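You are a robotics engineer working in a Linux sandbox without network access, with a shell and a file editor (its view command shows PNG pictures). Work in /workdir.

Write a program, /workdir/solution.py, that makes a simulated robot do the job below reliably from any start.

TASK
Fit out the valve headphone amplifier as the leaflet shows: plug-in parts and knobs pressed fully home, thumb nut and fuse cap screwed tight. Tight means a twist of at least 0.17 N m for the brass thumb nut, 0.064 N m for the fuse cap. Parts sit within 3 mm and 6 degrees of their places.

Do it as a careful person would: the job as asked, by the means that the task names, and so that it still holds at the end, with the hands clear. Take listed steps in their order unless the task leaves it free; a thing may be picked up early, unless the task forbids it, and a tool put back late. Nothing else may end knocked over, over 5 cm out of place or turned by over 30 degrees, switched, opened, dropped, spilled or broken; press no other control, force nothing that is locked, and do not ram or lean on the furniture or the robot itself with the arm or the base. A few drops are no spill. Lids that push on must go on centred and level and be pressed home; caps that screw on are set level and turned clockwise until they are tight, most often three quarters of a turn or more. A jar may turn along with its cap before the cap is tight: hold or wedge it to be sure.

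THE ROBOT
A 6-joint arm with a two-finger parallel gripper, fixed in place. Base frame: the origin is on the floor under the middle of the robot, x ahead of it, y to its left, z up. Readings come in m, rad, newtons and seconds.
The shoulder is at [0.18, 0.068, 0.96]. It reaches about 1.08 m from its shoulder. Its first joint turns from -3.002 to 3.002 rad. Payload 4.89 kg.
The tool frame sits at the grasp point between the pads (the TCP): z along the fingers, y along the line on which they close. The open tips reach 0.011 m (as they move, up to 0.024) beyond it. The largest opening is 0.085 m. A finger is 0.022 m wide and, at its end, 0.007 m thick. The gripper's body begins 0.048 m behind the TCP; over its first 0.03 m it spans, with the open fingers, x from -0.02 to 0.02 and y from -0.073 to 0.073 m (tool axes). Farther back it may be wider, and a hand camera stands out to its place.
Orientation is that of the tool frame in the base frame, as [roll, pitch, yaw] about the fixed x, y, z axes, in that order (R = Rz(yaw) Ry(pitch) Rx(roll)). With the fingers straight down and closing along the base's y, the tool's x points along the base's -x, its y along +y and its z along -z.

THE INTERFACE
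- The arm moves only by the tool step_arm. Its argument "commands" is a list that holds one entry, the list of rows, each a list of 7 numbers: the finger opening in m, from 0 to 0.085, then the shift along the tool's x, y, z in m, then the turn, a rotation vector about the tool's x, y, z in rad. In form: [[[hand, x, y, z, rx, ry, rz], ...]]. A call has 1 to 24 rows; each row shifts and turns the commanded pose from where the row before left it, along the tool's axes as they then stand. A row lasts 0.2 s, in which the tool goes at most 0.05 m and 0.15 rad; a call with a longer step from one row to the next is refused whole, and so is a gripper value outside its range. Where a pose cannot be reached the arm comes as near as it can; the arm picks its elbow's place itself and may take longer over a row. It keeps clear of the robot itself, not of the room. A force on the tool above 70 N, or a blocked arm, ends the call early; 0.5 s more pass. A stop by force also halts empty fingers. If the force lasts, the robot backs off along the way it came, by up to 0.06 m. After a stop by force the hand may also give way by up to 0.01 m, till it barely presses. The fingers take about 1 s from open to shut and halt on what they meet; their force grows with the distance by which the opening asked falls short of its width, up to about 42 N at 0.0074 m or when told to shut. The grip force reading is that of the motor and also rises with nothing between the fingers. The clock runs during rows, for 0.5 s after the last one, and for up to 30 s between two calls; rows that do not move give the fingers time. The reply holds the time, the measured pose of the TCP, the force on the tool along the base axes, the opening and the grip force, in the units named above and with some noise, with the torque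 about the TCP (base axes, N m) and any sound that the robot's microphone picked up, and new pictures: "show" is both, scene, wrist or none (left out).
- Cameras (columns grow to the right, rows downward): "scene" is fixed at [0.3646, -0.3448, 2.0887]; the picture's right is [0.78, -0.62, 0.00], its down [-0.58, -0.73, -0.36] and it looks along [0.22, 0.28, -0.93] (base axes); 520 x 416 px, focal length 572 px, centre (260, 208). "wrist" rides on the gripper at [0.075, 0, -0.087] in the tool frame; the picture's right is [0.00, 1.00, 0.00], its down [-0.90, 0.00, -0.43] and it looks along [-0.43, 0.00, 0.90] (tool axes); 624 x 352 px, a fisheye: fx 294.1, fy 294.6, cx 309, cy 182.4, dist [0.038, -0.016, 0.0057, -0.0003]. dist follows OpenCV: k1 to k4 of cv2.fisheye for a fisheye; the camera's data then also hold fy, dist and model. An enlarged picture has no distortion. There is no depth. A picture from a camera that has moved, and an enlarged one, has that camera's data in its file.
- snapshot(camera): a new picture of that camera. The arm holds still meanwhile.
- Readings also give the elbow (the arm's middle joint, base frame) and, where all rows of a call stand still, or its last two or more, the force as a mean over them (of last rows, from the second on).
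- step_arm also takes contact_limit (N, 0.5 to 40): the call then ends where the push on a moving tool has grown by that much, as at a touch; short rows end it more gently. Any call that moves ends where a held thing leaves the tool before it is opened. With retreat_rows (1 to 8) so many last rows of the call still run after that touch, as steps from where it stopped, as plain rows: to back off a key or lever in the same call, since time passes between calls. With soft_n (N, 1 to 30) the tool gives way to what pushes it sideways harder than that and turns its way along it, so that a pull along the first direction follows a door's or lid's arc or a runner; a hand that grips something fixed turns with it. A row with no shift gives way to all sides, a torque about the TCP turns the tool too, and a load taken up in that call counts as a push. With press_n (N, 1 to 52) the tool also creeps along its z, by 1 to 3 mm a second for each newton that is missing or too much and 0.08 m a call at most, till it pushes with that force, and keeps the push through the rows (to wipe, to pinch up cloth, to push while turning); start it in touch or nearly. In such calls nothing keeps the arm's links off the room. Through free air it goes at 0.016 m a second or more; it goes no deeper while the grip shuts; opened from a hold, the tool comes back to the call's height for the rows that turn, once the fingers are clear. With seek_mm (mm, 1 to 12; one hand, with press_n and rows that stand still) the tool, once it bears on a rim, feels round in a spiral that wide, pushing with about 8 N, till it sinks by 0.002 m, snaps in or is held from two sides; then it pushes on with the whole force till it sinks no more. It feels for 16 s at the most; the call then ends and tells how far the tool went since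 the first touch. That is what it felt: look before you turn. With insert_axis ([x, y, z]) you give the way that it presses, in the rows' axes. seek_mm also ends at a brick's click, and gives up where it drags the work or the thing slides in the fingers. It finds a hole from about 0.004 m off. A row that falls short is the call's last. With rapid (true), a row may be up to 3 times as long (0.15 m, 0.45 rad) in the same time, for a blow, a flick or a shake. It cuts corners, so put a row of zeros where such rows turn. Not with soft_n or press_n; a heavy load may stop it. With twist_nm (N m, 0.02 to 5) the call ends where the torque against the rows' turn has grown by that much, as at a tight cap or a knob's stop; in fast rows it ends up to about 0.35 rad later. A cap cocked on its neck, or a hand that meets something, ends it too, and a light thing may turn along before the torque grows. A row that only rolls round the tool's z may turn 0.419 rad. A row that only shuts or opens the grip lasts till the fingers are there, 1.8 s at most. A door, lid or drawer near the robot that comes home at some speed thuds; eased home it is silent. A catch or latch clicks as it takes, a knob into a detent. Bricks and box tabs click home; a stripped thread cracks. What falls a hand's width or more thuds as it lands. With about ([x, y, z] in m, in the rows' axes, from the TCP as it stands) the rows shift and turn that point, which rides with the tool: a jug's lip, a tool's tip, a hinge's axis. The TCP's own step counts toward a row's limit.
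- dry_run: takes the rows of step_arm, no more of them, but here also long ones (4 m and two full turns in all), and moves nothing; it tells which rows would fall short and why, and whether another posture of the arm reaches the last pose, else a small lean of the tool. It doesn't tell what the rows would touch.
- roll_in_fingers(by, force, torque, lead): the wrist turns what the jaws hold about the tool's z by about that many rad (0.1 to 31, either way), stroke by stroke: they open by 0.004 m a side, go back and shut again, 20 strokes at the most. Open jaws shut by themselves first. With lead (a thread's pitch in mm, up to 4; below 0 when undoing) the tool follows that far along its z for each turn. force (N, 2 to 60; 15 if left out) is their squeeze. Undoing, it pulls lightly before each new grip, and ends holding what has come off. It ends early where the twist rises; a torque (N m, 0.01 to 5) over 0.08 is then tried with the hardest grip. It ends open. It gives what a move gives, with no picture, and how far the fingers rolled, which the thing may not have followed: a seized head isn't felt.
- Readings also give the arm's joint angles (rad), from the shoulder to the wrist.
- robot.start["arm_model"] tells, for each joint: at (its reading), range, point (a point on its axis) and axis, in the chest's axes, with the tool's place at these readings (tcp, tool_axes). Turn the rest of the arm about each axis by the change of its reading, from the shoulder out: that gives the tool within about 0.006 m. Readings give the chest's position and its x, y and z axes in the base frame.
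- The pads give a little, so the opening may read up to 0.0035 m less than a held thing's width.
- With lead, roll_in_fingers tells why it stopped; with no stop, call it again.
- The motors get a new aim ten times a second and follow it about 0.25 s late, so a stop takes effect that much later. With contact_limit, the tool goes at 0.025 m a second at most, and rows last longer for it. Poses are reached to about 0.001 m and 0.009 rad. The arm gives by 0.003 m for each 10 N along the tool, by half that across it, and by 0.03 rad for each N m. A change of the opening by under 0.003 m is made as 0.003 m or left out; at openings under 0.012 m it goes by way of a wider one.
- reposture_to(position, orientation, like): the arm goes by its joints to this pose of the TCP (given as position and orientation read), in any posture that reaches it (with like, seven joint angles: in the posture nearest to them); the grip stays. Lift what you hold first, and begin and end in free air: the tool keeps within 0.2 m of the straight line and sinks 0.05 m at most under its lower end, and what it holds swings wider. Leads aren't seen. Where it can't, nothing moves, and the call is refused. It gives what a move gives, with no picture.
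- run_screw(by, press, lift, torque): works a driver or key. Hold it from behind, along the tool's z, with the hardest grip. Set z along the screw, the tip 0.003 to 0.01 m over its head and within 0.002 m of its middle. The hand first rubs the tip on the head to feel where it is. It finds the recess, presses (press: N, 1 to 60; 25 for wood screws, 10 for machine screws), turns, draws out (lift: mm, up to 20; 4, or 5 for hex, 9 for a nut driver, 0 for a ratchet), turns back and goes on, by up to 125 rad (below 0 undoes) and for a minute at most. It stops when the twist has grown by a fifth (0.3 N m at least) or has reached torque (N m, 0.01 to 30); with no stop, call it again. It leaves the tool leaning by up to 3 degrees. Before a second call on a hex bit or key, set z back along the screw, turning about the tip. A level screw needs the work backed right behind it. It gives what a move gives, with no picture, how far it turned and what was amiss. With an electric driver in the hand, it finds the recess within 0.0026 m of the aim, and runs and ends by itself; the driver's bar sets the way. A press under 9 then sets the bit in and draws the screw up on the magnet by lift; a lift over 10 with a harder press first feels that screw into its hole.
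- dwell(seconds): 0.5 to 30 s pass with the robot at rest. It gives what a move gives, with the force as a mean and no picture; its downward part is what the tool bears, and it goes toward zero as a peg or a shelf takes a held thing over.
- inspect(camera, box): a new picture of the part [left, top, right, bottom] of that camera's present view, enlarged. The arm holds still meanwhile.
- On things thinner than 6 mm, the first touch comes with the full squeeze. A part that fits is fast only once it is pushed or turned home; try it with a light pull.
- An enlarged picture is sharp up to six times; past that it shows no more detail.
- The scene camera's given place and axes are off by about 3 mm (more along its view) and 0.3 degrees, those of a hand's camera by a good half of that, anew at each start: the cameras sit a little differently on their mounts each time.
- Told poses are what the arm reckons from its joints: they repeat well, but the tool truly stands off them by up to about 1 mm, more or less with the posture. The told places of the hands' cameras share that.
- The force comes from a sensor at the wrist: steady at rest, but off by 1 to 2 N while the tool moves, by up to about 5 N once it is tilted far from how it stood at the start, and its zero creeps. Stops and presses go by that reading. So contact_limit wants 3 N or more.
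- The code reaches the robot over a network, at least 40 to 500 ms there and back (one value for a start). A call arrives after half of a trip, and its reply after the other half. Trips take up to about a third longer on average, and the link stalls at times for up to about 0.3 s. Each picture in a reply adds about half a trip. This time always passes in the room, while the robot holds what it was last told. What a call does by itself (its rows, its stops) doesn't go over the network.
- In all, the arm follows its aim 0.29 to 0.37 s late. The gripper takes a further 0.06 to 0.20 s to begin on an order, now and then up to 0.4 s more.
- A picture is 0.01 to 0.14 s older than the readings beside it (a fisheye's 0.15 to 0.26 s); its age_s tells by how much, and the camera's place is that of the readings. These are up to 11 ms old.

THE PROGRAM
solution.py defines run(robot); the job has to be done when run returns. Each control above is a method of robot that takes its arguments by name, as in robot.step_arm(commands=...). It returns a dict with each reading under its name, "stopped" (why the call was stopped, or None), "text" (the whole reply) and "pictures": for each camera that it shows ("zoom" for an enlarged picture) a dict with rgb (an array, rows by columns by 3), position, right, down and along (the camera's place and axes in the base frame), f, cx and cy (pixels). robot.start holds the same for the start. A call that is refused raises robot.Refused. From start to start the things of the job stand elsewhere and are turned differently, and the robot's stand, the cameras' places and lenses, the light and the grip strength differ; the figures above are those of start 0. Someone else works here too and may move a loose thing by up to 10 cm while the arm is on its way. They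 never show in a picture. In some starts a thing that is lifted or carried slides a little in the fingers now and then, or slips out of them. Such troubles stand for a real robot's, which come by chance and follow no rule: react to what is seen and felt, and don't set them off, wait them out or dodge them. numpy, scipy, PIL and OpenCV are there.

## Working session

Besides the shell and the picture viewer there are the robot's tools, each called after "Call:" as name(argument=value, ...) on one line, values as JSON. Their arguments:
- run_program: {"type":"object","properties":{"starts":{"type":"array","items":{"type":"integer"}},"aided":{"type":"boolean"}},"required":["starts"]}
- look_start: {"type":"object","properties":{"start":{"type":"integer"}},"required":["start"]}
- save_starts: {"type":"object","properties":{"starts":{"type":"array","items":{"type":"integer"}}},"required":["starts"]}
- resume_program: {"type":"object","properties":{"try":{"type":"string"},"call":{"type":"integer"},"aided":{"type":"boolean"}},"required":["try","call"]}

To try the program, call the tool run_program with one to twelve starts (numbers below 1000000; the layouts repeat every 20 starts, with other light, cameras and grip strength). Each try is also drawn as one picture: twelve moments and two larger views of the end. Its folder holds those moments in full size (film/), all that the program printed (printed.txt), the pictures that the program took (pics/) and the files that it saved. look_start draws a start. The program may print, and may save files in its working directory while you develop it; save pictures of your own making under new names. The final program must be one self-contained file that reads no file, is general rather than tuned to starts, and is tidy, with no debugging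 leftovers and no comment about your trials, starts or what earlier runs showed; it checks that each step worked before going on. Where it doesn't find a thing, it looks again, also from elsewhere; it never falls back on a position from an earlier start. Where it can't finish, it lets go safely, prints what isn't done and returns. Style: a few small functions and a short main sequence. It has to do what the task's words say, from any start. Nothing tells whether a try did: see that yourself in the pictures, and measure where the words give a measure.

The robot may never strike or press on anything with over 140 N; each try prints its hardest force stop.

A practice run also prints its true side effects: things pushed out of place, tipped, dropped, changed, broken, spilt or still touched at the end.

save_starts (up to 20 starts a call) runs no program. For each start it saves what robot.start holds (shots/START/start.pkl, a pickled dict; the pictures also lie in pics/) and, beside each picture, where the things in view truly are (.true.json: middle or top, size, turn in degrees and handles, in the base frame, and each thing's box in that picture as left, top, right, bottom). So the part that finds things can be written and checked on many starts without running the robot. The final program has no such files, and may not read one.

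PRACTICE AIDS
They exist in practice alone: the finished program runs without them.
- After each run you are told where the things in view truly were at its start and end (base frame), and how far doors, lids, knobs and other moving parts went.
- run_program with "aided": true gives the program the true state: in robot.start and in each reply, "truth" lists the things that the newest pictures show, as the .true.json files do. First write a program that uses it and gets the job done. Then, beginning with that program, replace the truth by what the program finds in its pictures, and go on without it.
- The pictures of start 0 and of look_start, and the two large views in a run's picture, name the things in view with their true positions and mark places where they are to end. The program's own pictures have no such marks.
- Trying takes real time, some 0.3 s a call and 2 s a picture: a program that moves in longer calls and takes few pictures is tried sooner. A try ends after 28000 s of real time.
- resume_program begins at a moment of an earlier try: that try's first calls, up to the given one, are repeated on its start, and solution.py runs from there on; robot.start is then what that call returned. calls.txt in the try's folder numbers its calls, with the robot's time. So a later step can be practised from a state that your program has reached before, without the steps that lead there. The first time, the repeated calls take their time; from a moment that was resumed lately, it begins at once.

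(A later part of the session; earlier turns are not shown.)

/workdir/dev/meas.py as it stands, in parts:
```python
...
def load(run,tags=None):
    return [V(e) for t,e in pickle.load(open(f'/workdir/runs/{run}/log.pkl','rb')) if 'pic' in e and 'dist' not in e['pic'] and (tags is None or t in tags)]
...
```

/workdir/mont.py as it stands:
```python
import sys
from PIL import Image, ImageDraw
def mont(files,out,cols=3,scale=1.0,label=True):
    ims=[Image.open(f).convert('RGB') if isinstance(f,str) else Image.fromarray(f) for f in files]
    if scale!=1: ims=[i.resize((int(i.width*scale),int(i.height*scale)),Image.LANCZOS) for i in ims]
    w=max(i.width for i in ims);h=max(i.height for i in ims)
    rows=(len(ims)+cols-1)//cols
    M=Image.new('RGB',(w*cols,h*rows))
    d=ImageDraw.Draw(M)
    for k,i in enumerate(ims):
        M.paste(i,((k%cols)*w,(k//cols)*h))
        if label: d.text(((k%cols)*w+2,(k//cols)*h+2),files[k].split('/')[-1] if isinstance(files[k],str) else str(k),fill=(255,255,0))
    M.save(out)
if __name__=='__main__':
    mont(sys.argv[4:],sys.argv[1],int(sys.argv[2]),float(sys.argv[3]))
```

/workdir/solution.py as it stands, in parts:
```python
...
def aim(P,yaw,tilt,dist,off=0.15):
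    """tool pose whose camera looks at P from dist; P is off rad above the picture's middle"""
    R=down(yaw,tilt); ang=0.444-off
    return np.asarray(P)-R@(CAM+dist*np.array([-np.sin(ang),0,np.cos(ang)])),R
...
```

Call:
run_program(starts=[4], aided=true)

```text
start 4: the program ran to its end; ended at 93 s after 63 calls; force stops 0; side effects: none; picture: runs/009_start4/film.png
truly, at the start (base frame, m): amplifier chassis middle [0.766, -0.008, 0.797], turned -88.0 degrees; valve screen middle [0.782, 0.333, 0.778], turned -170.0 degrees; valve screen middle [0.619, -0.129, 0.778], turned -108.0 degrees; transformer cover middle [0.607, 0.07, 0.766], turned -110.0 degrees; large valve middle [0.82, 0.24, 0.815], turned -90.0 degrees; small valve middle [0.76, 0.24, 0.796], turned -90.0 degrees; capacitor middle [0.702, 0.24, 0.791], turned -90.0 degrees; control knob middle [0.584, -0.069, 0.749], turned -128.0 degrees; large valve middle [0.82, -0.19, 0.815], turned -90.0 degrees; small valve middle [0.76, -0.19, 0.796], turned -90.0 degrees; capacitor middle [0.702, -0.19, 0.791], turned -90.0 degrees; control knob middle [0.631, 0.181, 0.749], turned 148.0 degrees; brass thumb nut middle [0.553, -0.127, 0.747], turned 38.0 degrees; fuse cap middle [0.801, -0.285, 0.752], turned 160.0 degrees; jack adapter middle [0.645, -0.19, 0.77], turned -90.0 degrees; peg tier middle [0.59, 0.455, 0.756], turned -90.0 degrees
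truly, at the end (base frame, m): amplifier chassis middle [0.766, -0.008, 0.797], turned -88.0 degrees; valve screen middle [0.782, 0.333, 0.778], turned -170.0 degrees; valve screen middle [0.619, -0.129, 0.778], turned -108.0 degrees; transformer cover middle [0.607, 0.07, 0.766], turned -110.0 degrees; large valve middle [0.82, 0.24, 0.815], turned -90.0 degrees; small valve middle [0.76, 0.24, 0.796], turned -90.0 degrees; capacitor middle [0.702, 0.24, 0.791], turned -90.0 degrees; control knob middle [0.584, -0.069, 0.749], turned -128.0 degrees; large valve middle [0.82, -0.19, 0.815], turned -90.0 degrees; small valve middle [0.76, -0.19, 0.796], turned -90.0 degrees; capacitor middle [0.702, -0.19, 0.791], turned -90.0 degrees; control knob middle [0.631, 0.181, 0.749], turned 148.0 degrees; brass thumb nut middle [0.553, -0.127, 0.747], turned 38.0 degrees; fuse cap middle [0.801, -0.285, 0.752], turned 160.0 degrees; jack adapter middle [0.645, -0.19, 0.77], turned -90.0 degrees; amplifier leaflet middle [0.976, 0.047, 0.873], turned -89.0 degrees
.3  -6.3 -15.9] -> [0.67 0.07 1.06] [-3.8 -2.7  6.1]
turn [0. 0. 0.] [16.2  6.4 35.5] -> [ 0.77 -0.43  1.16] [-2.3 -4.9  7.4]
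turn [0. 0. 0.] [-19.6  -3.9  78.4] -> [ 0.47 -0.23  0.96] [-2.3 -7.6  5.2]
turn [0. 0. 0.] [ 44.8 -37.8 151.4] -> [0.37 0.27 1.06] [-2.3 -7.6  7.9]
turn [0. 0. 0.] [40.4 23.4 26.4] -> [ 0.27 -0.33  0.66] [-2.5 -6.2  7.5]
turn [0. 0. 0.] [ -9.4  43.7 196. ] -> [ 0.67 -0.23  1.06] [-0.1 -2.9  3.2]
turn [0. 0. 0.] [54.  39.5 35.7] -> [0.47 0.17 0.96] [-5.8 -4.5  6. ]
turn [0. 0. 0.] [-36.2  -0.1  65.6] -> [0.57 0.37 0.86] [-5.1 -7.   5.5]
turn [0. 0. 0.] [-38.7  11.9  43. ] -> [0.47 0.07 0.76] [-0.5 -8.9  6.2]
turn [0. 0. 0.] [ 20.9 -35.5 -66.2] -> [0.17 0.17 0.96] [ 0.2 -7.7  8.5]
tinyturn [0. 0. 0.] [0. 0. 2.] -> [0.17 0.27 1.06] [ 0.2 -7.7  6.5]
tinyturn [0. 0. 0.] [0. 0. 2.] -> [0.17 0.27 1.06] [ 0.3 -7.7  4.5]
tinyturn [0. 0. 0.] [0. 0. 2.] -> [0.17 0.27 1.06] [ 0.3 -7.7  2.5]
tinyturn [0. 0. 0.] [0. 0. 2.] -> [0.17 0.27 1.06] [ 0.3 -7.7  0.5]
tinyturn [0. 0. 0.] [0. 0. 2.] -> [0.17 0.27 1.06] [ 0.3 -7.7  6.5]
tinyturn [0. 0. 0.] [0. 0. 2.] -> [0.17 0.27 1.06] [ 0.3 -7.7  4.5]
tinyturn [0. 0. 0.] [0. 0. 2.] -> [0.17 0.27 1.06] [ 0.3 -7.7  2.5]
tinyturn [0. 0. 0.] [0. 0. 2.] -> [0.17 0.27 1.06] [ 0.3 -7.7  0.5]
tinyturn [0. 0. 0.] [2. 0. 0.] -> [0.17 0.27 1.06] [-1.7 -7.7  0.5]
tinyturn [0. 0. 0.] [2. 0. 0.] -> [0.17 0.27 1.06] [-3.7 -7.7  0.5]
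tinyturn [0. 0. 0.] [2. 0. 0.] -> [0.17 0.27 1.06] [-5.7 -7.7  0.5]
tinyturn [0. 0. 0.] [2. 0. 0.] -> [ 0.57 -0.03  0.36] [-0.1 -3.6  7.4]
tinyturn [0. 0. 0.] [2. 0. 0.] -> [0.57 0.07 0.36] [-3.5 -5.1  7.4]
tinyturn [0. 0. 0.] [2. 0. 0.] -> [0.57 0.07 0.36] [-5.5 -5.1  7.4]
tinyturn [0. 0. 0.] [2. 0. 0.] -> [0.57 0.07 0.36] [-7.5 -5.1  7.4]
tinyturn [0. 0. 0.] [2. 0. 0.] -> [ 0.57 -0.13  0.36] [ 1.3 -6.5  7.4]
both [ -8.7 -23.4  34.8] [-14.9   9.9 -25.9] -> [-0.01  0.06  0.47] [-1.  -3.9  6.3]
both [31.7 26.4 12.7] [-66.1   1.6  68.4] -> [-0.18 -0.04  0.7 ] [-1.1 -6.4  2. ]
both [ 20.1 -12.4  36.4] [-39.6 -19.8  93.5] -> [0.25 0.32 1.06] [-1.8 -1.8  9.4]
both [ 1.  40.   3.8] [ -19.   -11.3 -109.1] -> [-0.54  0.57  0.89] [-5.1 -6.1  7.9]
both [-25.6  12.6  11.6] [ 38.8 -22.6 168.9] -> [-0.78  0.96  0.47] [-1.4 -6.9  5.3]
both [-5.7 31.5 -8.7] [-22.1   7.5 103.1] -> [-0.53  0.47  0.53] [-3.2 -5.4  5.5]
both [  3.2 -11.7 -26.8] [-42.   15.1  99. ] -> [-0.45  0.48  0.95] [-1.  -9.1  7.2]
both [ -3.3 -21.5  17.5] [-38.4 -21.4  62.1] -> [-0.87  1.07  0.99] [-4.8 -8.   6.7]
every row is in reach
```

```bash
cd /workdir; head -32 runs/009_start4/printed.txt | cut -c1-150
```

```text
go: t=2.7 p=[ 0.6497 -0.0003  1.0495] err=[-0.3 -0.3 -0.5] aerr=[ 0.0026  0.0039 -0.0054] F=[-0.2, 0.0, 0.1] M=[0.01, -0.03, 0.0] w=0.0851 g=0.0 stop=
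still [0. 0. 0.] [0. 0. 0.] -> [0. 0. 0.] [ 0.6 -1.9  2. ]
still [0. 0. 0.] [0. 0. 0.] -> [0.  0.1 0. ] [ 0.6 -1.9  2. ]
still [0. 0. 0.] [0. 0. 0.] -> [0.  0.1 0. ] [ 0.6 -1.9  2. ]
shift [ 2.5 -2.6 12.8] [0. 0. 0.] -> [0.09 0.64 0.89] [ 0.6 -1.9  2. ]
shift [  2.1 -10.7   7.2] [0. 0. 0.] -> [0.19 0.66 0.96] [ 0.6 -1.9  2. ]
shift [ 26.1  18.9 -14.1] [0. 0. 0.] -> [-0.09  0.81  0.53] [-2.9 -8.2  9. ]
shift [-25.3 -12.5   0.8] [0. 0. 0.] -> [0.72 0.88 0.71] [-2.9 -8.2  9. ]
shift [-46.5  -4.4 -24.9] [0. 0. 0.] -> [0.22 0.06 0.23] [-2.9 -8.2  9. ]
shift [-14.6 -10.9  -6.3] [0. 0. 0.] -> [ 0.56 -0.16  0.45] [-2.9 -8.2  9. ]
shift [ 8.2 20.9 -2.6] [0. 0. 0.] -> [-0.17 -0.01  0.12] [-2.9 -8.2  9. ]
shift [ 27.3 -13.3   7. ] [0. 0. 0.] -> [0.3  0.49 0.09] [-2.9 -8.2  9. ]
shift [ 18.1   1.9 -14.9] [0. 0. 0.] -> [0.83 0.51 0.76] [-2.9 -8.2  9. ]
shift [-18.4  -9.2   4.4] [0. 0. 0.] -> [0.47 0.27 1.06] [-2.9 -8.2  9. ]
tiny [0.2 0.  0. ] [0. 0. 0.] -> [0.37 0.27 0.96] [-2.9 -8.2  9. ]
tiny [0.2 0.  0. ] [0. 0. 0.] -> [0.17 0.27 0.96] [-2.9 -8.2  9. ]
tiny [0.2 0.  0. ] [0. 0. 0.] -> [-0.03  0.27  1.06] [-2.9 -8.2  9. ]
tiny [0.2 0.  0. ] [0. 0. 0.] -> [0.67 0.47 1.06] [-2.9 -8.2  9. ]
tiny [0.2 0.  0. ] [0. 0. 0.] -> [0.47 0.47 1.06] [-2.9 -8.2  9. ]
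tiny [0.2 0.  0. ] [0. 0. 0.] -> [0.27 0.47 1.06] [-2.9 -8.2  9. ]
tiny [0.2 0.  0. ] [0. 0. 0.] -> [0.07 0.47 1.06] [-2.9 -8.2  9. ]
tiny [0.2 0.  0. ] [0. 0. 0.] -> [0.97 0.07 1.06] [-2.9 -8.2  9. ]
z [ 0.  0. -2.] [0. 0. 0.] -> [0.87 0.37 1.06] [-2.9 -8.2  9. ]
z [ 0.  0. -2.] [0. 0. 0.] -> [1.07 0.27 0.76] [-2.9 -8.2  9. ]
z [ 0.  0. -2.] [0. 0. 0.] -> [0.67 0.27 1.06] [-2.9 -8.2  9. ]
z [ 0.  0. -2.] [0. 0. 0.] -> [0.87 0.07 1.06] [-2.9 -8.2  9. ]
z [ 0.  0. -2.] [0. 0. 0.] -> [0.87 0.27 0.86] [-2.9 -8.2  9. ]
z [ 0.  0. -2.] [0. 0. 0.] -> [0.67 0.07 0.86] [-2.9 -8.2  9. ]
turn [0. 0. 0.] [-30.3  -6.3 -15.9] -> [0.67 0.07 1.06] [-3.8 -2.7  6.1]
turn [0. 0. 0.] [16.2  6.4 35.5] -> [ 0.77 -0.43  1.16] [-2.3 -4.9  7.4]
turn [0. 0. 0.] [-19.6  -3.9  78.4] -> [ 0.47 -0.23  0.96] [-2.3 -7.6  5.2]
turn [0. 0. 0.] [ 44.8 -37.8 151.4] -> [0.37 0.27 1.06] [-2.3 -7.6  7.9]
```

```bash
cd /workdir; grep -A2 -E "^open" runs/008_start4/printed.txt | cut -c1-330 | head -32; grep -B1 -A3 -E "roll|>>" runs/007_start4/printed.txt | grep -E ">>" | cut -c1-420 | head -40
```

```text
open {}
   >> t: 393.2 | position: [0.7619, 0.0439, 0.8529] | wrist_force: [-0.4, -0.3, 0.3] | mean force: [-0.71, -0.41, 0.22] | moment: [0.05, -0.03, -0.02] | grip_width: 0.0376 | grip_force: 0.0
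away: t=394.8 p=[0.7618 0.0431 0.8879] err=[ -0.1  -0.8 -15. ] aerr=[0. 0. 0.] F=[-0.3, 0.1, -0.3] M=[-0.01, -0.06, -0.02] w=0.0376 g=0.1 stop=None
--
open {}
   >> t: 420.1 | position: [0.766, -0.0606, 0.8531] | wrist_force: [-0.3, 0.2, 0.0] | mean force: [-0.4, -0.14, 0.35] | moment: [-0.01, -0.03, 0.0] | grip_width: 0.0376 | grip_force: 0.1
away: t=421.7 p=[ 0.7664 -0.0607  0.9028] err=[ 0.4 -0.1 -0.3] aerr=[0. 0. 0.] F=[0.0, 0.0, -0.6] M=[0.0, 0.02, -0.01] w=0.0376 g=0.1 stop=None
--
open {}
   >> t: 450.7 | position: [0.755, 0.0994, 0.8586] | wrist_force: [-0.4, 0.4, -0.2] | mean force: [-0.41, 0.15, -0.14] | moment: [-0.03, -0.05, -0.01] | grip_width: 0.0337 | grip_force: 0.1
away: t=452.3 p=[0.7546 0.0995 0.8942] err=[ -0.4   0.1 -14.4] aerr=[ 0.0028  0.0061 -0.    ] F=[-0.3, 0.2, -0.7] M=[0.0, -0.04, -0.03] w=0.0337 g=0.0 stop=None
--
open {}
   >> t: 490.9 | position: [0.7616, -0.1162, 0.863] | wrist_force: [-0.2, -0.1, -0.8] | mean force: [-0.53, 0.02, -0.65] | moment: [0.03, -0.02, -0.01] | grip_width: 0.0337 | grip_force: 0.1
away: t=492.5 p=[ 0.7613 -0.1159  0.9088] err=[-0.3  0.3 -4.2] aerr=[ 0.0001 -0.002  -0.    ] F=[-0.6, 0.0, -0.7] M=[0.0, -0.08, -0.03] w=0.0337 g=0.1 stop=None
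--
open {}
   >> t: 524.6 | position: [0.7555, 0.0995, 0.8533] | wrist_force: [-0.4, 0.3, -0.2] | mean force: [-0.36, 0.07, -0.39] | moment: [-0.04, -0.03, -0.01] | grip_width: 0.0432 | grip_force: 0.1
away: t=526.2 p=[0.7541 0.0998 0.8942] err=[-1.4  0.3 -9.1] aerr=[ 0.0011  0.003  -0.    ] F=[-0.5, 0.2, -1.3] M=[-0.01, -0.06, -0.02] w=0.0432 g=0.1 stop=None
--
open {}
   >> t: 569.0 | position: [0.7607, -0.1173, 0.8677] | wrist_force: [0.3, 0.4, -0.6] | mean force: [0.28, 0.37, -0.65] | moment: [-0.04, 0.07, -0.02] | grip_width: 0.0432 | grip_force: 0.1
away: t=570.6 p=[ 0.7596 -0.1168  0.9137] err=[-1.1  0.5 -4. ] aerr=[-0.0055  0.0119  0.01  ] F=[0.1, 0.4, -1.3] M=[-0.05, 0.03, -0.02] w=0.0432 g=0.1 stop=None
--
open {}
   >> t: 599.5 | position: [0.8178, 0.0937, 0.8897] | wrist_force: [0.1, 0.2, -0.6] | mean force: [0.15, 0.21, -0.2] | moment: [0.0, 0.02, -0.02] | grip_width: 0.0436 | grip_force: 0.0
away: t=601.1 p=[0.8182 0.0936 0.9234] err=[  0.4  -0.1 -16.3] aerr=[0.0037 0.0091 0.    ] F=[0.0, 0.5, -1.2] M=[-0.06, 0.0, -0.02] w=0.0436 g=0.1 stop=None
--
open {}
   >> t: 625.2 | position: [0.8248, -0.1064, 0.8884] | wrist_force: [0.3, 0.4, -0.5] | mean force: [-0.21, 0.43, -0.21] | moment: [-0.05, 0.04, -0.04] | grip_width: 0.0436 | grip_force: 0.1
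away: t=626.8 p=[ 0.8252 -0.1052  0.9387] err=[0.4 1.2 0.3] aerr=[0. 0. 0.] F=[-0.1, 0.3, -0.9] M=[-0.02, -0.01, -0.01] w=0.0436 g=0.0 stop=None
--
   >> t: 9.3 | position: [0.6074, 0.0686, 0.788] | wrist_force: [0.2, 0.3, 0.0] | mean force: [0.11, 0.1, 0.1] | moment: [-0.05, 0.03, 0.0] | grip_width: 0.0561 | grip_force: 32.1 | keys ['mean force', "joints allow a turn about the tool's z of"]
   >> t: 21.3 | position: [0.8163, -0.0079, 0.8683] | wrist_force: [0.1, -0.2, -0.1] | moment: [0.02, -0.04, -0.01] | grip_width: 0.0561 | grip_force: 32.2 | stopped in row 10: the force on the tool changed by as much as was asked; the commanded pose now lies on the row's line, as far along as the tool got | keys ["joints allow a turn about the tool's z of", 'stopped in row 10']
   >> t: 26.6 | position: [0.8164, -0.0067, 0.8382] | wrist_force: [0.0, -0.4, 0.0] | mean force: [0.08, -0.29, 4.21] | moment: [0.06, -0.03, 0.01] | grip_width: 0.0561 | grip_force: 32.3 | the tool went since the first touch: [0.0002, 0.001, -0.03] | stopped in row 5: it sank and bears again, or is held from two sides; the commanded pose is now the measured one | keys ['mean force', "joints allow a turn about the to
   >> t: 28.2 | position: [0.8164, -0.0067, 0.8382] | wrist_force: [0.2, -0.4, -0.2] | mean force: [0.03, -0.43, -0.12] | moment: [0.06, 0.03, -0.01] | grip_width: 0.0683 | grip_force: 0.1 | keys ['mean force', "joints allow a turn about the tool's z of"]
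   >> t: 39.3 | position: [0.5532, -0.1288, 0.7667] | wrist_force: [-0.3, 0.5, 0.3] | mean force: [-0.35, 0.28, 0.18] | moment: [-0.08, -0.06, 0.0] | grip_width: 0.0251 | grip_force: 32.9 | keys ['mean force', "joints allow a turn about the tool's z of"]
   >> t: 55.5 | position: [0.8159, -0.0064, 0.875] | wrist_force: [0.5, 0.4, 0.6] | mean force: [-0.56, 1.73, 6.76] | moment: [0.0, 0.06, 0.01] | grip_width: 0.0251 | grip_force: 33.2 | the tool went since the first touch: [-0.0001, 0.0006, -0.0041] | stopped in row 5: it sank and bears again, or is held from two sides; the commanded pose is now the measured one | keys ['mean force', "joints allow a turn about the to
   >> t: 99.3 | position: [0.8153, -0.0066, 0.8731] | wrist_force: [0.3, -0.1, -0.1] | mean force: [0.32, 0.05, -0.24] | moment: [0.01, 0.03, 0.01] | grip_width: 0.0376 | grip_force: 0.1 | fingers rolled: 12.008 | strokes: 5 | keys ['mean force', 'fingers rolled', 'strokes']
   >> t: 152.4 | position: [0.8157, -0.0063, 0.8713] | wrist_force: [-0.3, 0.0, -0.7] | mean force: [0.01, 0.13, -0.53] | moment: [-0.01, -0.05, -0.01] | grip_width: 0.0376 | grip_force: 0.0 | fingers rolled: 12.008 | strokes: 5 | keys ['mean force', 'fingers rolled', 'strokes']
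   >> t: 204.8 | position: [0.8154, -0.0062, 0.8705] | wrist_force: [0.2, -0.3, -0.2] | mean force: [0.36, -0.21, -0.2] | moment: [0.06, 0.06, -0.01] | grip_width: 0.038 | grip_force: 0.0 | fingers rolled: 12.008 | strokes: 5 | keys ['mean force', 'fingers rolled', 'strokes']
   >> t: 230.1 | position: [0.8152, -0.0063, 0.8707] | wrist_force: [0.1, -0.1, -0.6] | mean force: [0.07, 0.07, -0.54] | moment: [0.0, 0.0, 0.0] | grip_width: 0.038 | grip_force: 0.1 | fingers rolled: 1.868 | strokes: 3 | stopped: the twist at the wrist rose to the torque asked for | keys ['mean force', 'fingers rolled', 'strokes']
   >> t: 231.8 | position: [0.8152, -0.0064, 0.8707] | wrist_force: [0.1, 0.2, -0.7] | mean force: [0.06, 0.04, -0.53] | moment: [-0.03, 0.01, -0.01] | grip_width: 0.038 | grip_force: 0.1 | keys ['mean force', "joints allow a turn about the tool's z of"]
   >> t: 242.3 | position: [0.6456, 0.2385, 0.8103] | wrist_force: [-0.4, -0.3, 0.0] | mean force: [-0.29, -0.3, 0.01] | moment: [0.04, -0.05, 0.0] | grip_width: 0.0063 | grip_force: 32.0 | keys ['mean force', "joints allow a turn about the tool's z of"]
   >> t: 259.6 | position: [0.7523, -0.0075, 0.8388] | wrist_force: [-0.3, -0.6, 0.2] | mean force: [-0.2, 1.67, 5.85] | moment: [0.02, -0.06, -0.02] | grip_width: 0.0063 | grip_force: 31.8 | the tool went since the first touch: [0.0004, 0.0019, -0.0001] | stopped in row 5: it sank and bears again, or is held from two sides; the commanded pose is now the measured one | keys ['mean force', "joints allow a turn about t
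   >> t: 261.2 | position: [0.7523, -0.0075, 0.8389] | wrist_force: [-0.1, -0.2, -0.1] | mean force: [-0.26, -0.36, -0.14] | moment: [0.02, -0.01, -0.01] | grip_width: 0.0182 | grip_force: 0.1 | keys ['mean force', "joints allow a turn about the tool's z of"]
   >> t: 272.3 | position: [0.8004, -0.2864, 0.7741] | wrist_force: [-0.3, 0.5, -0.2] | mean force: [-0.25, 0.19, -0.29] | moment: [-0.06, -0.02, -0.01] | grip_width: 0.0221 | grip_force: 33.1 | keys ['mean force', "joints allow a turn about the tool's z of"]
   >> t: 289.4 | position: [0.7509, -0.0087, 0.8418] | wrist_force: [0.9, -0.5, 0.6] | mean force: [-1.48, 1.3, 6.27] | moment: [0.07, -0.03, -0.02] | grip_width: 0.0221 | grip_force: 32.7 | the tool went since the first touch: [-0.0009, 0.001, -0.0036] | stopped in row 5: it sank and bears again, or is held from two sides; the commanded pose is now the measured one | keys ['mean force', "joints allow a turn about th
   >> t: 309.5 | position: [0.7518, -0.0088, 0.84] | wrist_force: [-0.1, 0.2, 0.1] | mean force: [-0.34, 0.27, -0.12] | moment: [-0.02, -0.02, -0.01] | grip_width: 0.0327 | grip_force: 0.1 | fingers rolled: 6.004 | strokes: 3 | keys ['mean force', 'fingers rolled', 'strokes']
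   >> t: 338.6 | position: [0.7519, -0.0086, 0.8384] | wrist_force: [-0.1, -0.4, -0.7] | mean force: [-0.25, -0.41, -0.49] | moment: [0.06, -0.03, -0.01] | grip_width: 0.0333 | grip_force: 0.1 | fingers rolled: 6.004 | strokes: 3 | keys ['mean force', 'fingers rolled', 'strokes']
   >> t: 360.8 | position: [0.752, -0.0086, 0.8387] | wrist_force: [-0.1, -0.1, -0.7] | mean force: [-0.17, -0.01, -0.53] | moment: [0.02, -0.01, -0.03] | grip_width: 0.0333 | grip_force: 0.2 | fingers rolled: 0.157 | strokes: 2 | stopped: the twist at the wrist rose to the torque asked for | keys ['mean force', 'fingers rolled', 'strokes']
   >> t: 362.5 | position: [0.752, -0.0087, 0.8387] | wrist_force: [0.1, 0.1, -0.6] | mean force: [-0.15, -0.02, -0.47] | moment: [-0.02, 0.02, -0.03] | grip_width: 0.0333 | grip_force: 0.0 | keys ['mean force', "joints allow a turn about the tool's z of"]
```

```bash
cd /workdir; python3 - <<'E'
import pickle,sys,numpy as np
from mont import mont
L=[(t,e) for t,e in pickle.load(open(f'runs/005_start4/log.pkl','rb')) if 'pic' in e]
ims=[L[i][1]['pic']['rgb'] for i in (0,15,30,1,2,3,16,17,19,32,33,34)]
mont(ims,'/tmp/a.png',4,0.62)
L8=[(t,e) for t,e in pickle.load(open(f'runs/008_start4/log.pkl','rb')) if 'pic' in e]
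L7=[(t,e) for t,e in pickle.load(open(f'runs/007_start4/log.pkl','rb')) if 'pic' in e]
print([(i,t) for i,(t,e) in enumerate(L7)])
mont([L[i][1]['pic']['rgb'] for i in (69,70,72,73)]+[L8[i][1]['pic']['rgb'] for i in (0,1,6,7,12,13,18,19,24,25,30,31)]+[e['pic']['rgb'] for t,e in L7[:8]],'/tmp/b.png',6,0.42)
E
```

```text
[(0, 'transformer cover'), (1, 'transformer cover'), (2, 'transformer cover'), (3, 'brass thumb nut'), (4, 'brass thumb nut'), (5, 'brass thumb nut'), (6, 'brass thumb nut'), (7, 'brass thumb nut'), (8, 'brass thumb nut'), (9, 'brass thumb nut'), (10, 'brass thumb nut'), (11, 'fuse'), (12, 'fuse'), (13, 'fuse'), (14, 'fuse cap'), (15, 'fuse cap'), (16, 'fuse cap'), (17, 'fuse cap'), (18, 'fuse cap'), (19, 'fuse cap'), (20, 'fuse cap')]
```

View /tmp/a.png

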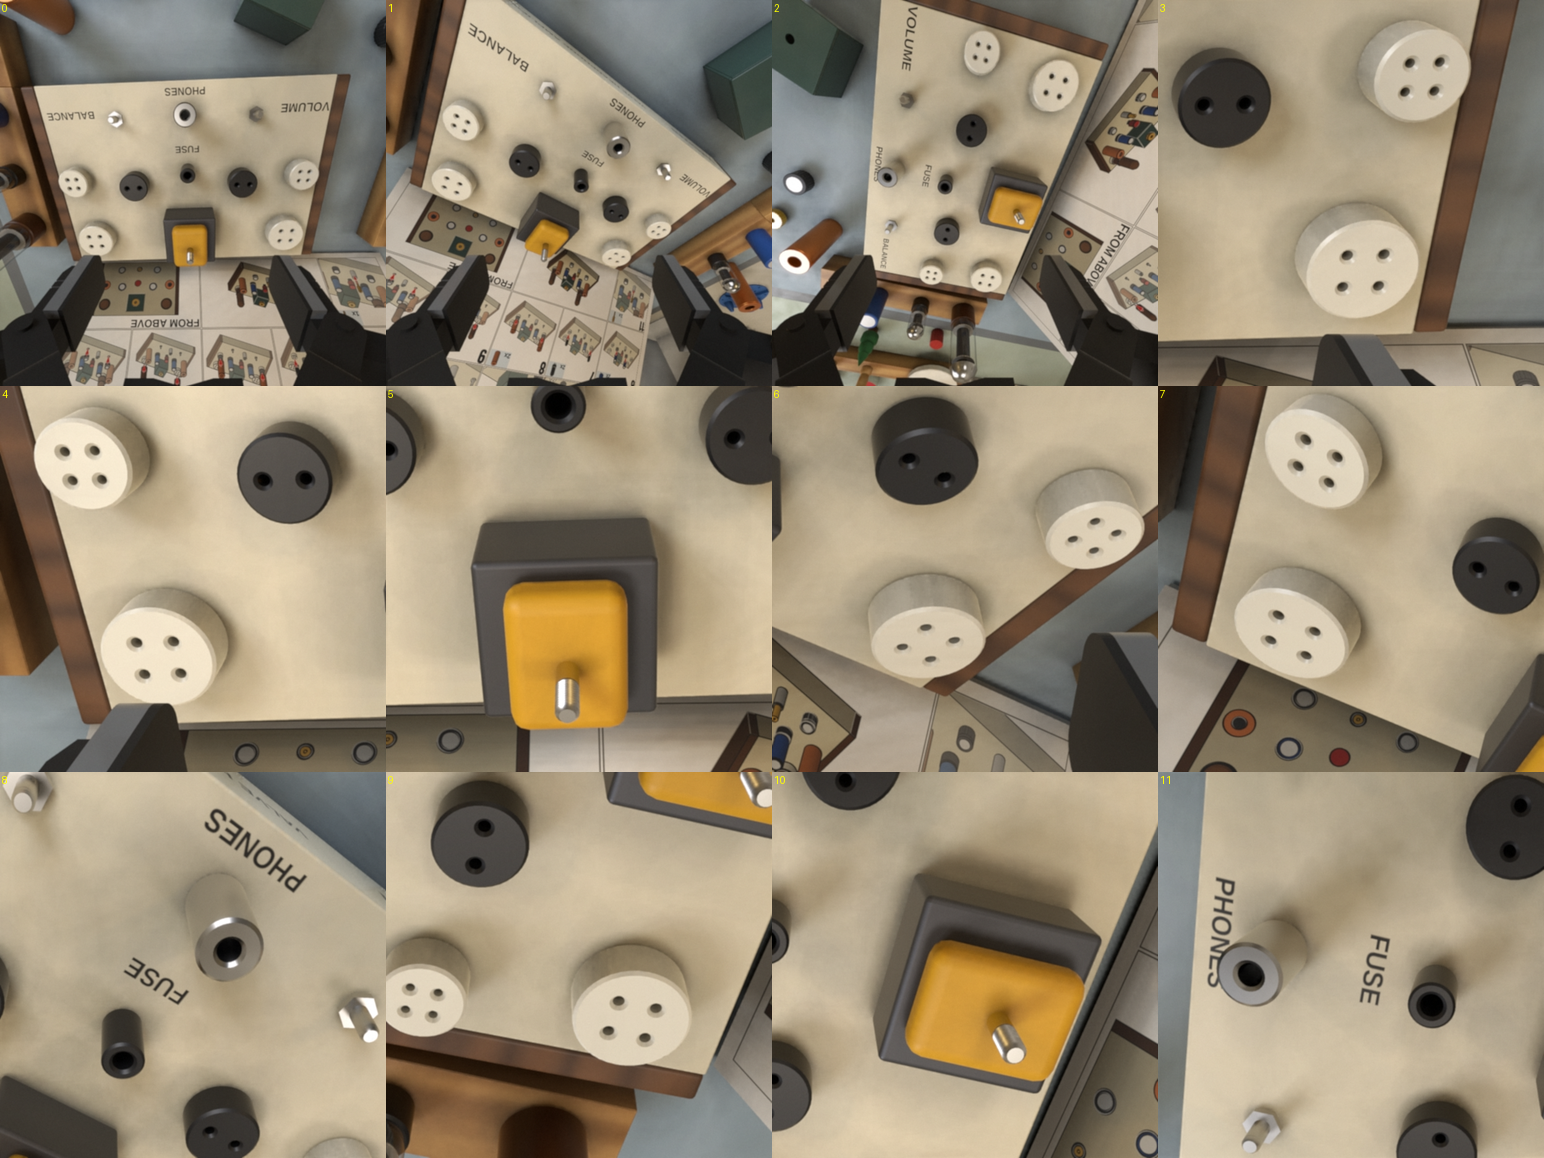

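View /tmp/b.png

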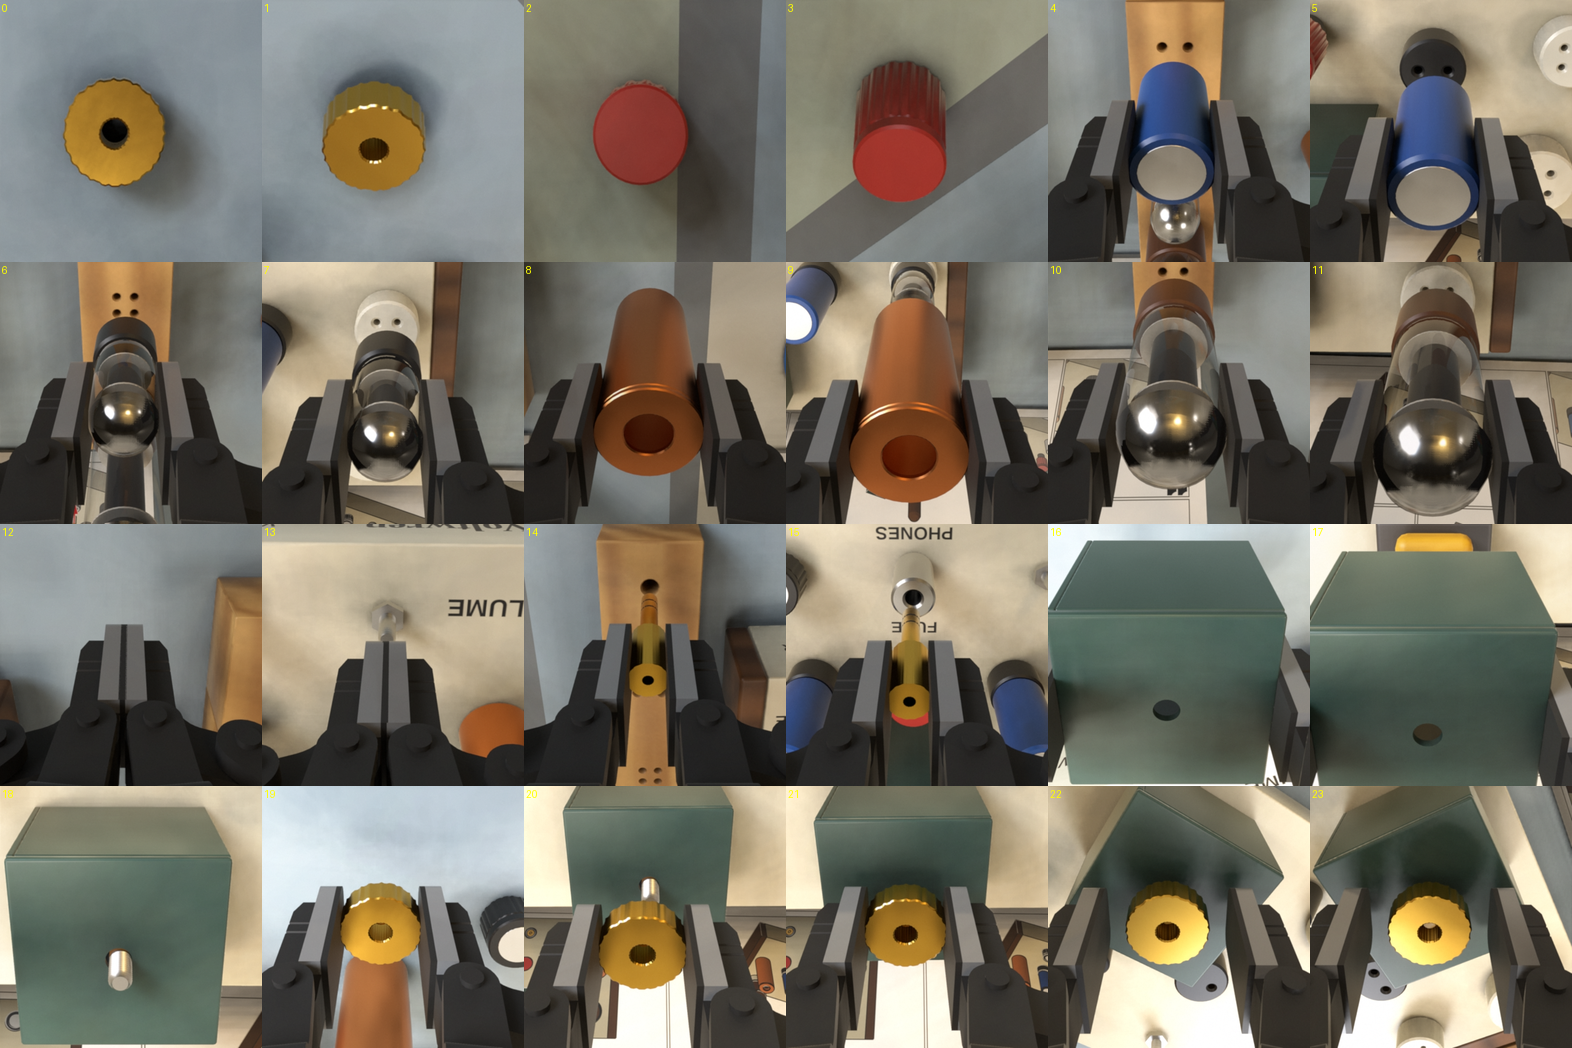

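```bash
cd /workdir; df -h . /tmp | cat; ls runs/008_start4 runs/008_start4/pics | head -30; cat runs/008_start4/pics/003*zoom*.json | head -c 1500; du -sh runs/*; python3 - <<'E'
import pickle,numpy as np
from scipy.spatial.transform import Rotation as Rot
np.set_printoptions(precision=4,suppress=True,linewidth=200)
L=[(t,e) for t,e in pickle.load(open(f'/workdir/runs/005_start4/log.pkl','rb')) if 'pic' in e]
t=0.4449; M=np.array([[0,1,0],[-np.cos(t),0,-np.sin(t)],[-np.sin(t),0,np.cos(t)]]).T
print({k:v for k,v in L[0][1]['pic'].items() if k!='rgb'})
for tg,e in L[::5]:
    p=e['pic']; A=np.array([p['right'],p['down'],p['along']]).T; R=A@M.T
    print(Rot.from_matrix(R@e['R'].T).as_rotvec()*1000, (p['position']-e['p']-R@[0.075,0,-0.087])*1000)
E
```

```text
Filesystem      Size  Used Avail Use% Mounted on
/dev/vda        252G  1.7G   80G   3% /
/dev/vda        252G  1.7G   80G   3% /
runs/008_start4:
calls.txt
film
film.png
log.pkl
pics
printed.txt
solution.py

runs/008_start4/pics:
101_zoom.json
101_zoom.png
108_zoom.json
108_zoom.png
113_zoom.json
113_zoom.png
121_zoom.json
121_zoom.png
129_zoom.json
129_zoom.png
133_zoom.json
133_zoom.png
138_zoom.json
138_zoom.png
146_zoom.json
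146_zoom.png
150_zoom.json
150_zoom.png
159_zoom.json
159_zoom.png
684K	runs/002_start1
9.8M	runs/003_start4
38M	runs/004_start4
122M	runs/005_start4
19M	runs/006_start4
39M	runs/007_start4
58M	runs/008_start4
5.1M	runs/009_start4
{'position': array([ 0.6962, -0.0089,  1.0197]), 'right': array([ 0.0019,  1.    , -0.0006]), 'down': array([ 0.9018, -0.0015,  0.4321]), 'along': array([ 0.4321, -0.0014, -0.9018]), 'f': 378.1, 'cx': 308.4, 'cy': 356.9, 'age_s': 0.225}
[-1.1997  0.0703 -0.3374] [-0.2339 -1.4005  0.147 ]
[-0.4412 -1.7093 -1.7375] [ 0.0432 -1.0959  0.3959]
[-1.1571 -0.8467 -0.4714] [ 0.1223 -1.3855 -0.0989]
[-0.3654 -0.7041 -0.8119] [ 0.0001 -1.3668  0.3741]
[-0.6444 -1.5727 -0.4029] [-0.141  -1.4275  0.1477]
[-0.6726 -1.8615 -0.2474] [-0.3977 -1.3725  0.1318]
[-0.6433 -1.3893 -0.9233] [-0.0039 -1.3571  0.3527]
[-1.0698 -1.8532 -0.6959] [ 0.2963 -1.1382  0.0643]
[-1.0322 -1.749  -2.1004] [ 0.1286 -1.4168  0.2871]
[ 0.1062 -0.2756 -0.6461] [ 0.1211 -1.2667  0.1241]
[-1.4872 -1.5815 -1.5733] [-0.3282 -1.1109 -0.0127]
[-0.2547 -2.2527 -0.9719] [-0.4148 -1.5306  0.1976]
[ 0.1087 -1.9162 -0.2244] [-0.1061 -1.1382 -0.2072]
[-0.9177 -1.6486 -0.9155] [-0.3639 -1.2205  0.2301]
[-0.9965 -0.7685  0.7233] [-0.1335 -1.3095  0.0115]cat: 'runs/008_start4/pics/003*zoom*.json': No such file or directory
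```

```bash
mkdir -p /workdir/src && cd /workdir/src && cat > a_geometry.py <<'E'
"""Fits out the valve headphone amplifier. Lengths are in mm, angles in rad.

Every thing is described once, as a few boxes, cans and balls. That description serves to find
it in the hand camera's pictures, to measure its pose and to keep the hand clear of it.
"""
from collections import namedtuple
from functools import cached_property
from itertools import product

import cv2
import numpy as np
from numpy.linalg import inv, norm
from scipy.optimize import least_squares
from scipy.spatial.transform import Rotation

UP = np.array([0.0, 0.0, 1.0])
TABLE = 740.0


class Trouble(Exception):
    """A step did not work."""


# ---------------------------------------------------------------- geometry

def frame(place=(0, 0, 0), turn=(0, 0, 0)):
    pose = np.eye(4)
    pose[:3, :3] = Rotation.from_rotvec(turn).as_matrix()
    pose[:3, 3] = place
    return pose


def put(pose, points):
    return np.asarray(points) @ pose[:3, :3].T + pose[:3, 3]


def turn_of(pose):
    return Rotation.from_matrix(pose[:3, :3]).as_rotvec()


def unit(v):
    return v / (norm(v, axis=-1, keepdims=True) + 1e-12)


def heading(v):
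    return np.arctan2(v[1], v[0])


def pointing_down(yaw, tilt=0.0):
    """Tool orientation that faces along yaw; a positive tilt swings the fingers forward."""
    return frame(turn=yaw * UP) @ frame(turn=(0, np.pi - tilt, 0))


Solid = namedtuple("Solid", "centre half curved colour")


def box(x_half, y_half, low, high, colour=None, x=0, y=0):
    return Solid((x, y, (low + high) / 2), (x_half, y_half, (high - low) / 2), (0, 0, 0), colour)


def can(radius, low, high, colour=None, x=0, y=0):
    return box(radius, radius, low, high, colour, x, y)._replace(curved=(1, 1, 0))


def disc(radius, z, colour):
    return can(radius, z - 0.1, z + 0.1, colour)


def ball(radius, z, colour=None):
    return Solid((0, 0, z), (radius,) * 3, (1, 1, 1), colour)


def strokes(solid, eye):
    """A solid's edges and outlines, as seen from eye, as polylines about its centre."""
    (hx, hy, hz), eye = solid.half, eye - solid.centre
    angles = np.linspace(0, 2 * np.pi, int(np.clip(4 * hx, 16, 48)) + 1)
    circle = np.c_[np.cos(angles), np.sin(angles), 0 * angles]
    if solid.curved[2]:
        across = unit(np.cross(eye, (0.6, 0.8, 0)))
        plane = np.array([across, np.cross(unit(eye), across), UP])
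        near = hx / norm(eye)
        return [hx * (near * unit(eye) + np.sqrt(1 - min(near, 1) ** 2) * circle @ plane)]

    def line(a, b):
        return np.linspace(a, b, int(np.clip(norm(a - b) / 2, 2, 30)) + 1)

    if solid.curved[0]:
        rims = [hx * circle]
        grazing = heading(eye) + np.arccos(hx / max(hx, norm(eye[:2]))) * np.array([-1, 1])
        posts = hx * np.c_[np.cos(grazing), np.sin(grazing), [0, 0]]
    else:
        posts = np.array([[hx, hy, 0], [-hx, hy, 0], [-hx, -hy, 0], [hx, -hy, 0]])
        rims = [line(posts[k - 1], posts[k]) for k in range(4)]
    if hz < 0.5:
        return rims
    return ([rim + z * UP for rim in rims for z in (hz, -hz)]
            + [line(post - hz * UP, post + hz * UP) for post in posts])


class Body:
    """Solids that share a pose."""

    def __init__(self, solids, pose, kind=None):
        self.solids, self.pose, self.kind = solids, pose, kind
        self.centre, self.half, self.curved = (np.array([s[k] for s in solids], float) for k in range(3))

    def at(self, pose):
        return Body(self.solids, pose, self.kind)

    @property
    def place(self):
        return self.pose[:3, 3]

    def distance(self, points):
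        """How far each point is from the body, 0 inside it."""
        offset = np.abs(put(inv(self.pose), points)[:, None] - self.centre)
        flat = np.maximum(offset - self.half, 0) * (1 - self.curved)
        radial = np.maximum(norm(offset * self.curved, axis=2) - self.half[:, 0], 0)
        return np.hypot(norm(flat, axis=2), radial).min(axis=1)

    def hits(self, eye, points, shrink=0.0):
        """For each ray from eye to a point, and each solid: the share of the way at which it enters."""
        half = np.maximum(self.half - shrink, 1e-3)
        start = (put(inv(self.pose), eye) - self.centre) / half
        way = ((points - eye) @ self.pose[:3, :3])[:, None] / half + 1e-12
        near, far = (-np.sign(way) - start) / way, (np.sign(way) - start) / way
        a = (way * way * self.curved).sum(2) + 1e-12
        b = (way * start * self.curved).sum(2)
        root = b * b - a * ((start * start * self.curved).sum(1) - 1)
        enter = np.maximum(near.max(2), (-b - np.sqrt(np.abs(root))) / a)
        leave = np.minimum(far.min(2), (-b + np.sqrt(np.abs(root))) / a)
        return np.where((root > 0) & (enter < leave) & (enter > 0), enter, np.inf)

    def outline(self, eye, others=()):
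        """Points on the edges that can be seen from eye, and the edges' directions there."""
        own_eye = put(inv(self.pose), eye)
        lines = [line + s.centre for s in self.solids if s.colour for line in strokes(s, own_eye)]
        points = put(self.pose, np.vstack([(line[1:] + line[:-1]) / 2 for line in lines]))
        ways = unit(np.vstack([np.diff(line, axis=0) for line in lines])) @ self.pose[:3, :3].T
        seen = np.all([body.hits(eye, points, 0.15).min(1) > 1 for body in (self, *others)], axis=0)
        return points[seen], ways[seen]

    def cloud(self, spacing):
        """Points that fill the body."""
        points = []
        for centre, half, curved in zip(self.centre, self.half, self.curved):
            grid = np.array(list(product(*(np.linspace(-1, 1, int(2 * h / spacing) + 2) for h in half))))
            grid /= 1 + curved * (np.maximum(norm(grid * curved, axis=1, keepdims=True), 1) - 1)
            points.append(centre + half * grid)
        return put(self.pose, np.vstack(points))
E
cat > c_arm.py <<'E'


# ---------------------------------------------------------------- the arm

SHOULDER = np.array([60.0, 0.0, 960.0])
CAMERA = frame((75, 0, -87), (0, -0.4449, 0)) @ frame(turn=np.pi / 2 * UP)
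WIDE_OPEN = 85.0
LAST_JOINT = 2.95


def finger_reach(opening):
    """How far the finger tips stand beyond the tool's origin."""
    return np.interp(opening, [12, 30, 42, 56, 70, 85], [24.3, 23.6, 22.5, 20.2, 16.5, 11])


def gripper(opening, pose=np.eye(4)):
    tip, gap = finger_reach(opening), opening / 2
    solids = [box(20, 26, -100, -48), box(20, 42, -100, -75), can(38, -150, -100),
              box(12, 17, -130, -83, x=-42), box(16, 16, -115, -89, x=80), box(20, 12, -115, -100, x=50)]
    for side in (-1, 1):
        solids += [box(11, 3.5, tip - 37.5, tip, y=side * (gap + 3.5)),
                   box(7, 3.5, tip - 45, tip - 6.5, y=side * (gap + 10)),
                   box(14, 16, tip - 60, tip - 38, y=side * (gap + 16)),
                   box(19, 18 + gap / 8, -92, tip - 60, y=side * (44 + gap / 8))]
    return Body(solids, pose)


def wrist_axes(place, axis):
    """The middle of the wrist and the axes of its first two joints, for a tool along axis."""
    middle = place - 242 * axis
    out = middle - SHOULDER
    pan = heading(out) - np.arcsin(134 / max(134, norm(out[:2])))
    side = np.array([-np.sin(pan), np.cos(pan), 0])
    return middle, side, unit(np.cross(axis, side))


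def posture(tool):
    """The reach that is left over, the last joint's angle and the wrist joints' places."""
    x, axis = tool[:3, 0], tool[:3, 2]
    middle, side, link = wrist_axes(tool[:3, 3], axis)
    second = middle - 100 * link
    roll = np.arctan2(np.cross(x, link) @ axis, -x @ link)
    return 817 - norm(second - 134 * side - SHOULDER), roll, np.array([middle, second, second - 127 * side])


def path(start, end, step):
    """Tool poses along a straight line, turning so that the last joint stays within its range."""
    rolls = posture(start)[1], posture(end)[1]

    def between(share):
        mixed = start + share * (end - start)
        place, axis = mixed[:3, 3], unit(mixed[:3, 2])
        x = -put(frame(turn=axis * np.interp(share, (0, 1), rolls)), wrist_axes(place, axis)[2])
        return np.vstack([np.c_[x, np.cross(axis, x), axis, place], (0, 0, 0, 1)])

    count = int(norm(end[:3, 3] - start[:3, 3]) / step) + 1
    while True:
        poses = [between(k / count) for k in range(count + 1)]
        if all(norm(turn_of(inv(a) @ b)) < 0.14 for a, b in zip(poses, poses[1:])):
            return poses
        count += 1 + count // 5


class Arm:
    def __init__(self, robot):
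        self.robot, self.hand, self.mount = robot, WIDE_OPEN, CAMERA
        self.aim = None
        self.read(robot.start)

    def read(self, reply):
        """Takes in a reply. The commanded pose lies within a motor step of the measured one."""
        self.reply, self.opening = reply, 1000 * reply["grip_width"]
        turn = Rotation.from_euler("xyz", reply["orientation"]).as_rotvec()
        self.tool = frame(1000 * np.array(reply["position"]), turn)
        lead = np.eye(4) if self.aim is None else inv(self.tool) @ self.aim
        self.aim = self.tool @ frame(np.clip(lead[:3, 3], -0.6, 0.6), np.clip(turn_of(lead), -0.005, 0.005))

    @property
    def place(self):
        return self.tool[:3, 3]

    def send(self, poses, **options):
        """Runs through the poses, the first being the present one. False if it was stopped."""
        steps = [inv(a) @ b for a, b in zip(poses, poses[1:])]
        rows = [[self.hand / 1000, *(s[:3, 3] / 1000).tolist(), *turn_of(s).tolist()] for s in steps]
        for k in range(0, len(rows), 24):
            self.aim = poses[min(k + 24, len(rows))]
            self.read(self.robot.step_arm(commands=[rows[k:k + 24]], **options))
            if self.reply["stopped"]:
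                return False
        return True

    def hold(self, rows, **options):
        return self.send([self.aim] * (rows + 1), **options)

    def grip(self, opening):
        self.hand = min(opening, WIDE_OPEN)
        self.hold(3)

    def move(self, *goals, step=45, **options):
        poses = [self.aim]
        for goal in goals:
            poses += path(poses[-1], goal, step)[1:] + [goal]
        return self.send(poses, **options)

    def picture(self, point, half):
        """An enlarged picture of what lies within half of the point."""
        seen = put(inv(self.tool @ self.mount), point)
        middle = (309, 182) + 296 * np.arctan2(norm(seen[:2]), seen[2]) * unit(seen[:2])
        size = max(296 * np.arctan2(half, norm(seen)), 45)
        middle = np.clip(middle, (20, 20), (604, 332))
        corners = np.clip(np.r_[middle - size, middle + size], 0, (624, 352) * 2)
        reply = self.robot.inspect(camera="wrist", box=corners.round().astype(int).tolist())
        return View(reply["pictures"]["zoom"], self.tool, self.mount, self.opening)

    def view(self, point, half, distance, swing=0.0):
        """Takes the camera above the point, as upright as the reach allows, for a picture."""
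        for tilt in np.arange(0, 0.8, 0.1):
            tool = pointing_down(heading(point) + swing, tilt * np.cos(swing))
            tool[:3, 3] = point - put(tool @ CAMERA, (0, -0.17 * distance, distance))
            if posture(tool)[0] > 15:
                break
        self.hand = WIDE_OPEN
        self.move(tool)
        return self.picture(point, half)
E
cat > /workdir/dev/logger.py <<'E'


# ---- development only
import pickle as _pickle
np.set_printoptions(precision=2, suppress=True, linewidth=200)
class _Logged:
    def __init__(s, robot):
        s._r = robot; s.start = robot.start; s.Refused = robot.Refused; s.log = [('start', {}, s._slim(robot.start))]
    def _slim(s, r):
        r = dict(r); r['pictures'] = {k: {a: b for a, b in p.items() if a != 'rgb'} for k, p in (r.get('pictures') or {}).items()}
        return r
    def __getattr__(s, name):
        f = getattr(s._r, name)
        def call(**kw):
            r = f(**kw); s.log.append((name, kw, s._slim(r))); return r
        return call
    def note(s, tag, **kw): s.log.append(('note', tag, kw))
_run = run
def run(robot):
    global LOG
    LOG = _Logged(robot)
    try: _run(LOG)
    finally: _pickle.dump(LOG.log, open('log.pkl', 'wb'))
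E
cat > /workdir/dev/e7.py <<'E'
class View:
    def __init__(s,*a): pass
def run(robot):
    arm=Arm(robot); s=robot.start['pictures']['scene']
    c=1000*np.array(s['position']); a=np.array(s['along']); P=c+a*(TABLE-c[2])/a[2]
    P[:2]+=40*unit(P[:2])
    arm.view(P,480,600)
    T=LOG.log[-1][2]['truth']
    T=T if isinstance(T,list) else T['things']
    lv=[1000*np.array(t['centre']) for t in T if t['name']=='large valve']; ch=1000*np.array([t['centre'] for t in T if t['name']=='amplifier chassis'][0]); ch[2]=795
    o=(lv[0]+lv[1])/2; o[2]=TABLE; y=unit(lv[0]-lv[1]); x=np.cross(y,UP)
    if x@o<0: x,y=-x,-y
    for d,sw in((350,0),(220,0),(220,-1.9),(220,1.9)): arm.view(ch,165,d,sw); print(arm.place,posture(arm.tool)[:2],arm.reply['joint angles'],arm.reply['stopped'],arm.place-arm.aim[:3,3])
    for bx,by in((-190,240),(40,240),(40,0),(40,-240),(-190,-240),(-190,0)):
        arm.view(o+bx*x+by*y,170,380); print(arm.place,posture(arm.tool)[:2],arm.reply['joint angles'],arm.reply['stopped'])
E
cd /workdir; cat src/a_geometry.py src/c_arm.py dev/e7.py dev/logger.py > solution.py; python3 -c "
import solution as s,numpy as np
print(s.CAMERA.round(3)); print(s.pointing_down(0).round(3), s.pointing_down(0,0.3).round(3)); T=s.pointing_down(0); T[:3,3]=[408.9,-344.7,1062.1]; print(s.posture(T))"
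```

```text
[[  0.    -0.9   -0.43  75.  ]
 [  1.     0.     0.     0.  ]
 [  0.    -0.43   0.9  -87.  ]
 [  0.     0.     0.     1.  ]]
[[-1.  0.  0.  0.]
 [ 0.  1.  0.  0.]
 [-0.  0. -1.  0.]
 [ 0.  0.  0.  1.]] [[-0.95  0.    0.3   0.  ]
 [ 0.    1.    0.    0.  ]
 [-0.3   0.   -0.95  0.  ]
 [ 0.    0.    0.    1.  ]]
(np.float64(310.4049731865176), np.float64(-1.056075315801496), array([[ 408.9 , -344.7 , 1304.1 ],
       [ 359.67, -257.66, 1304.1 ],
       [ 249.13, -320.18, 1304.1 ]]))
```

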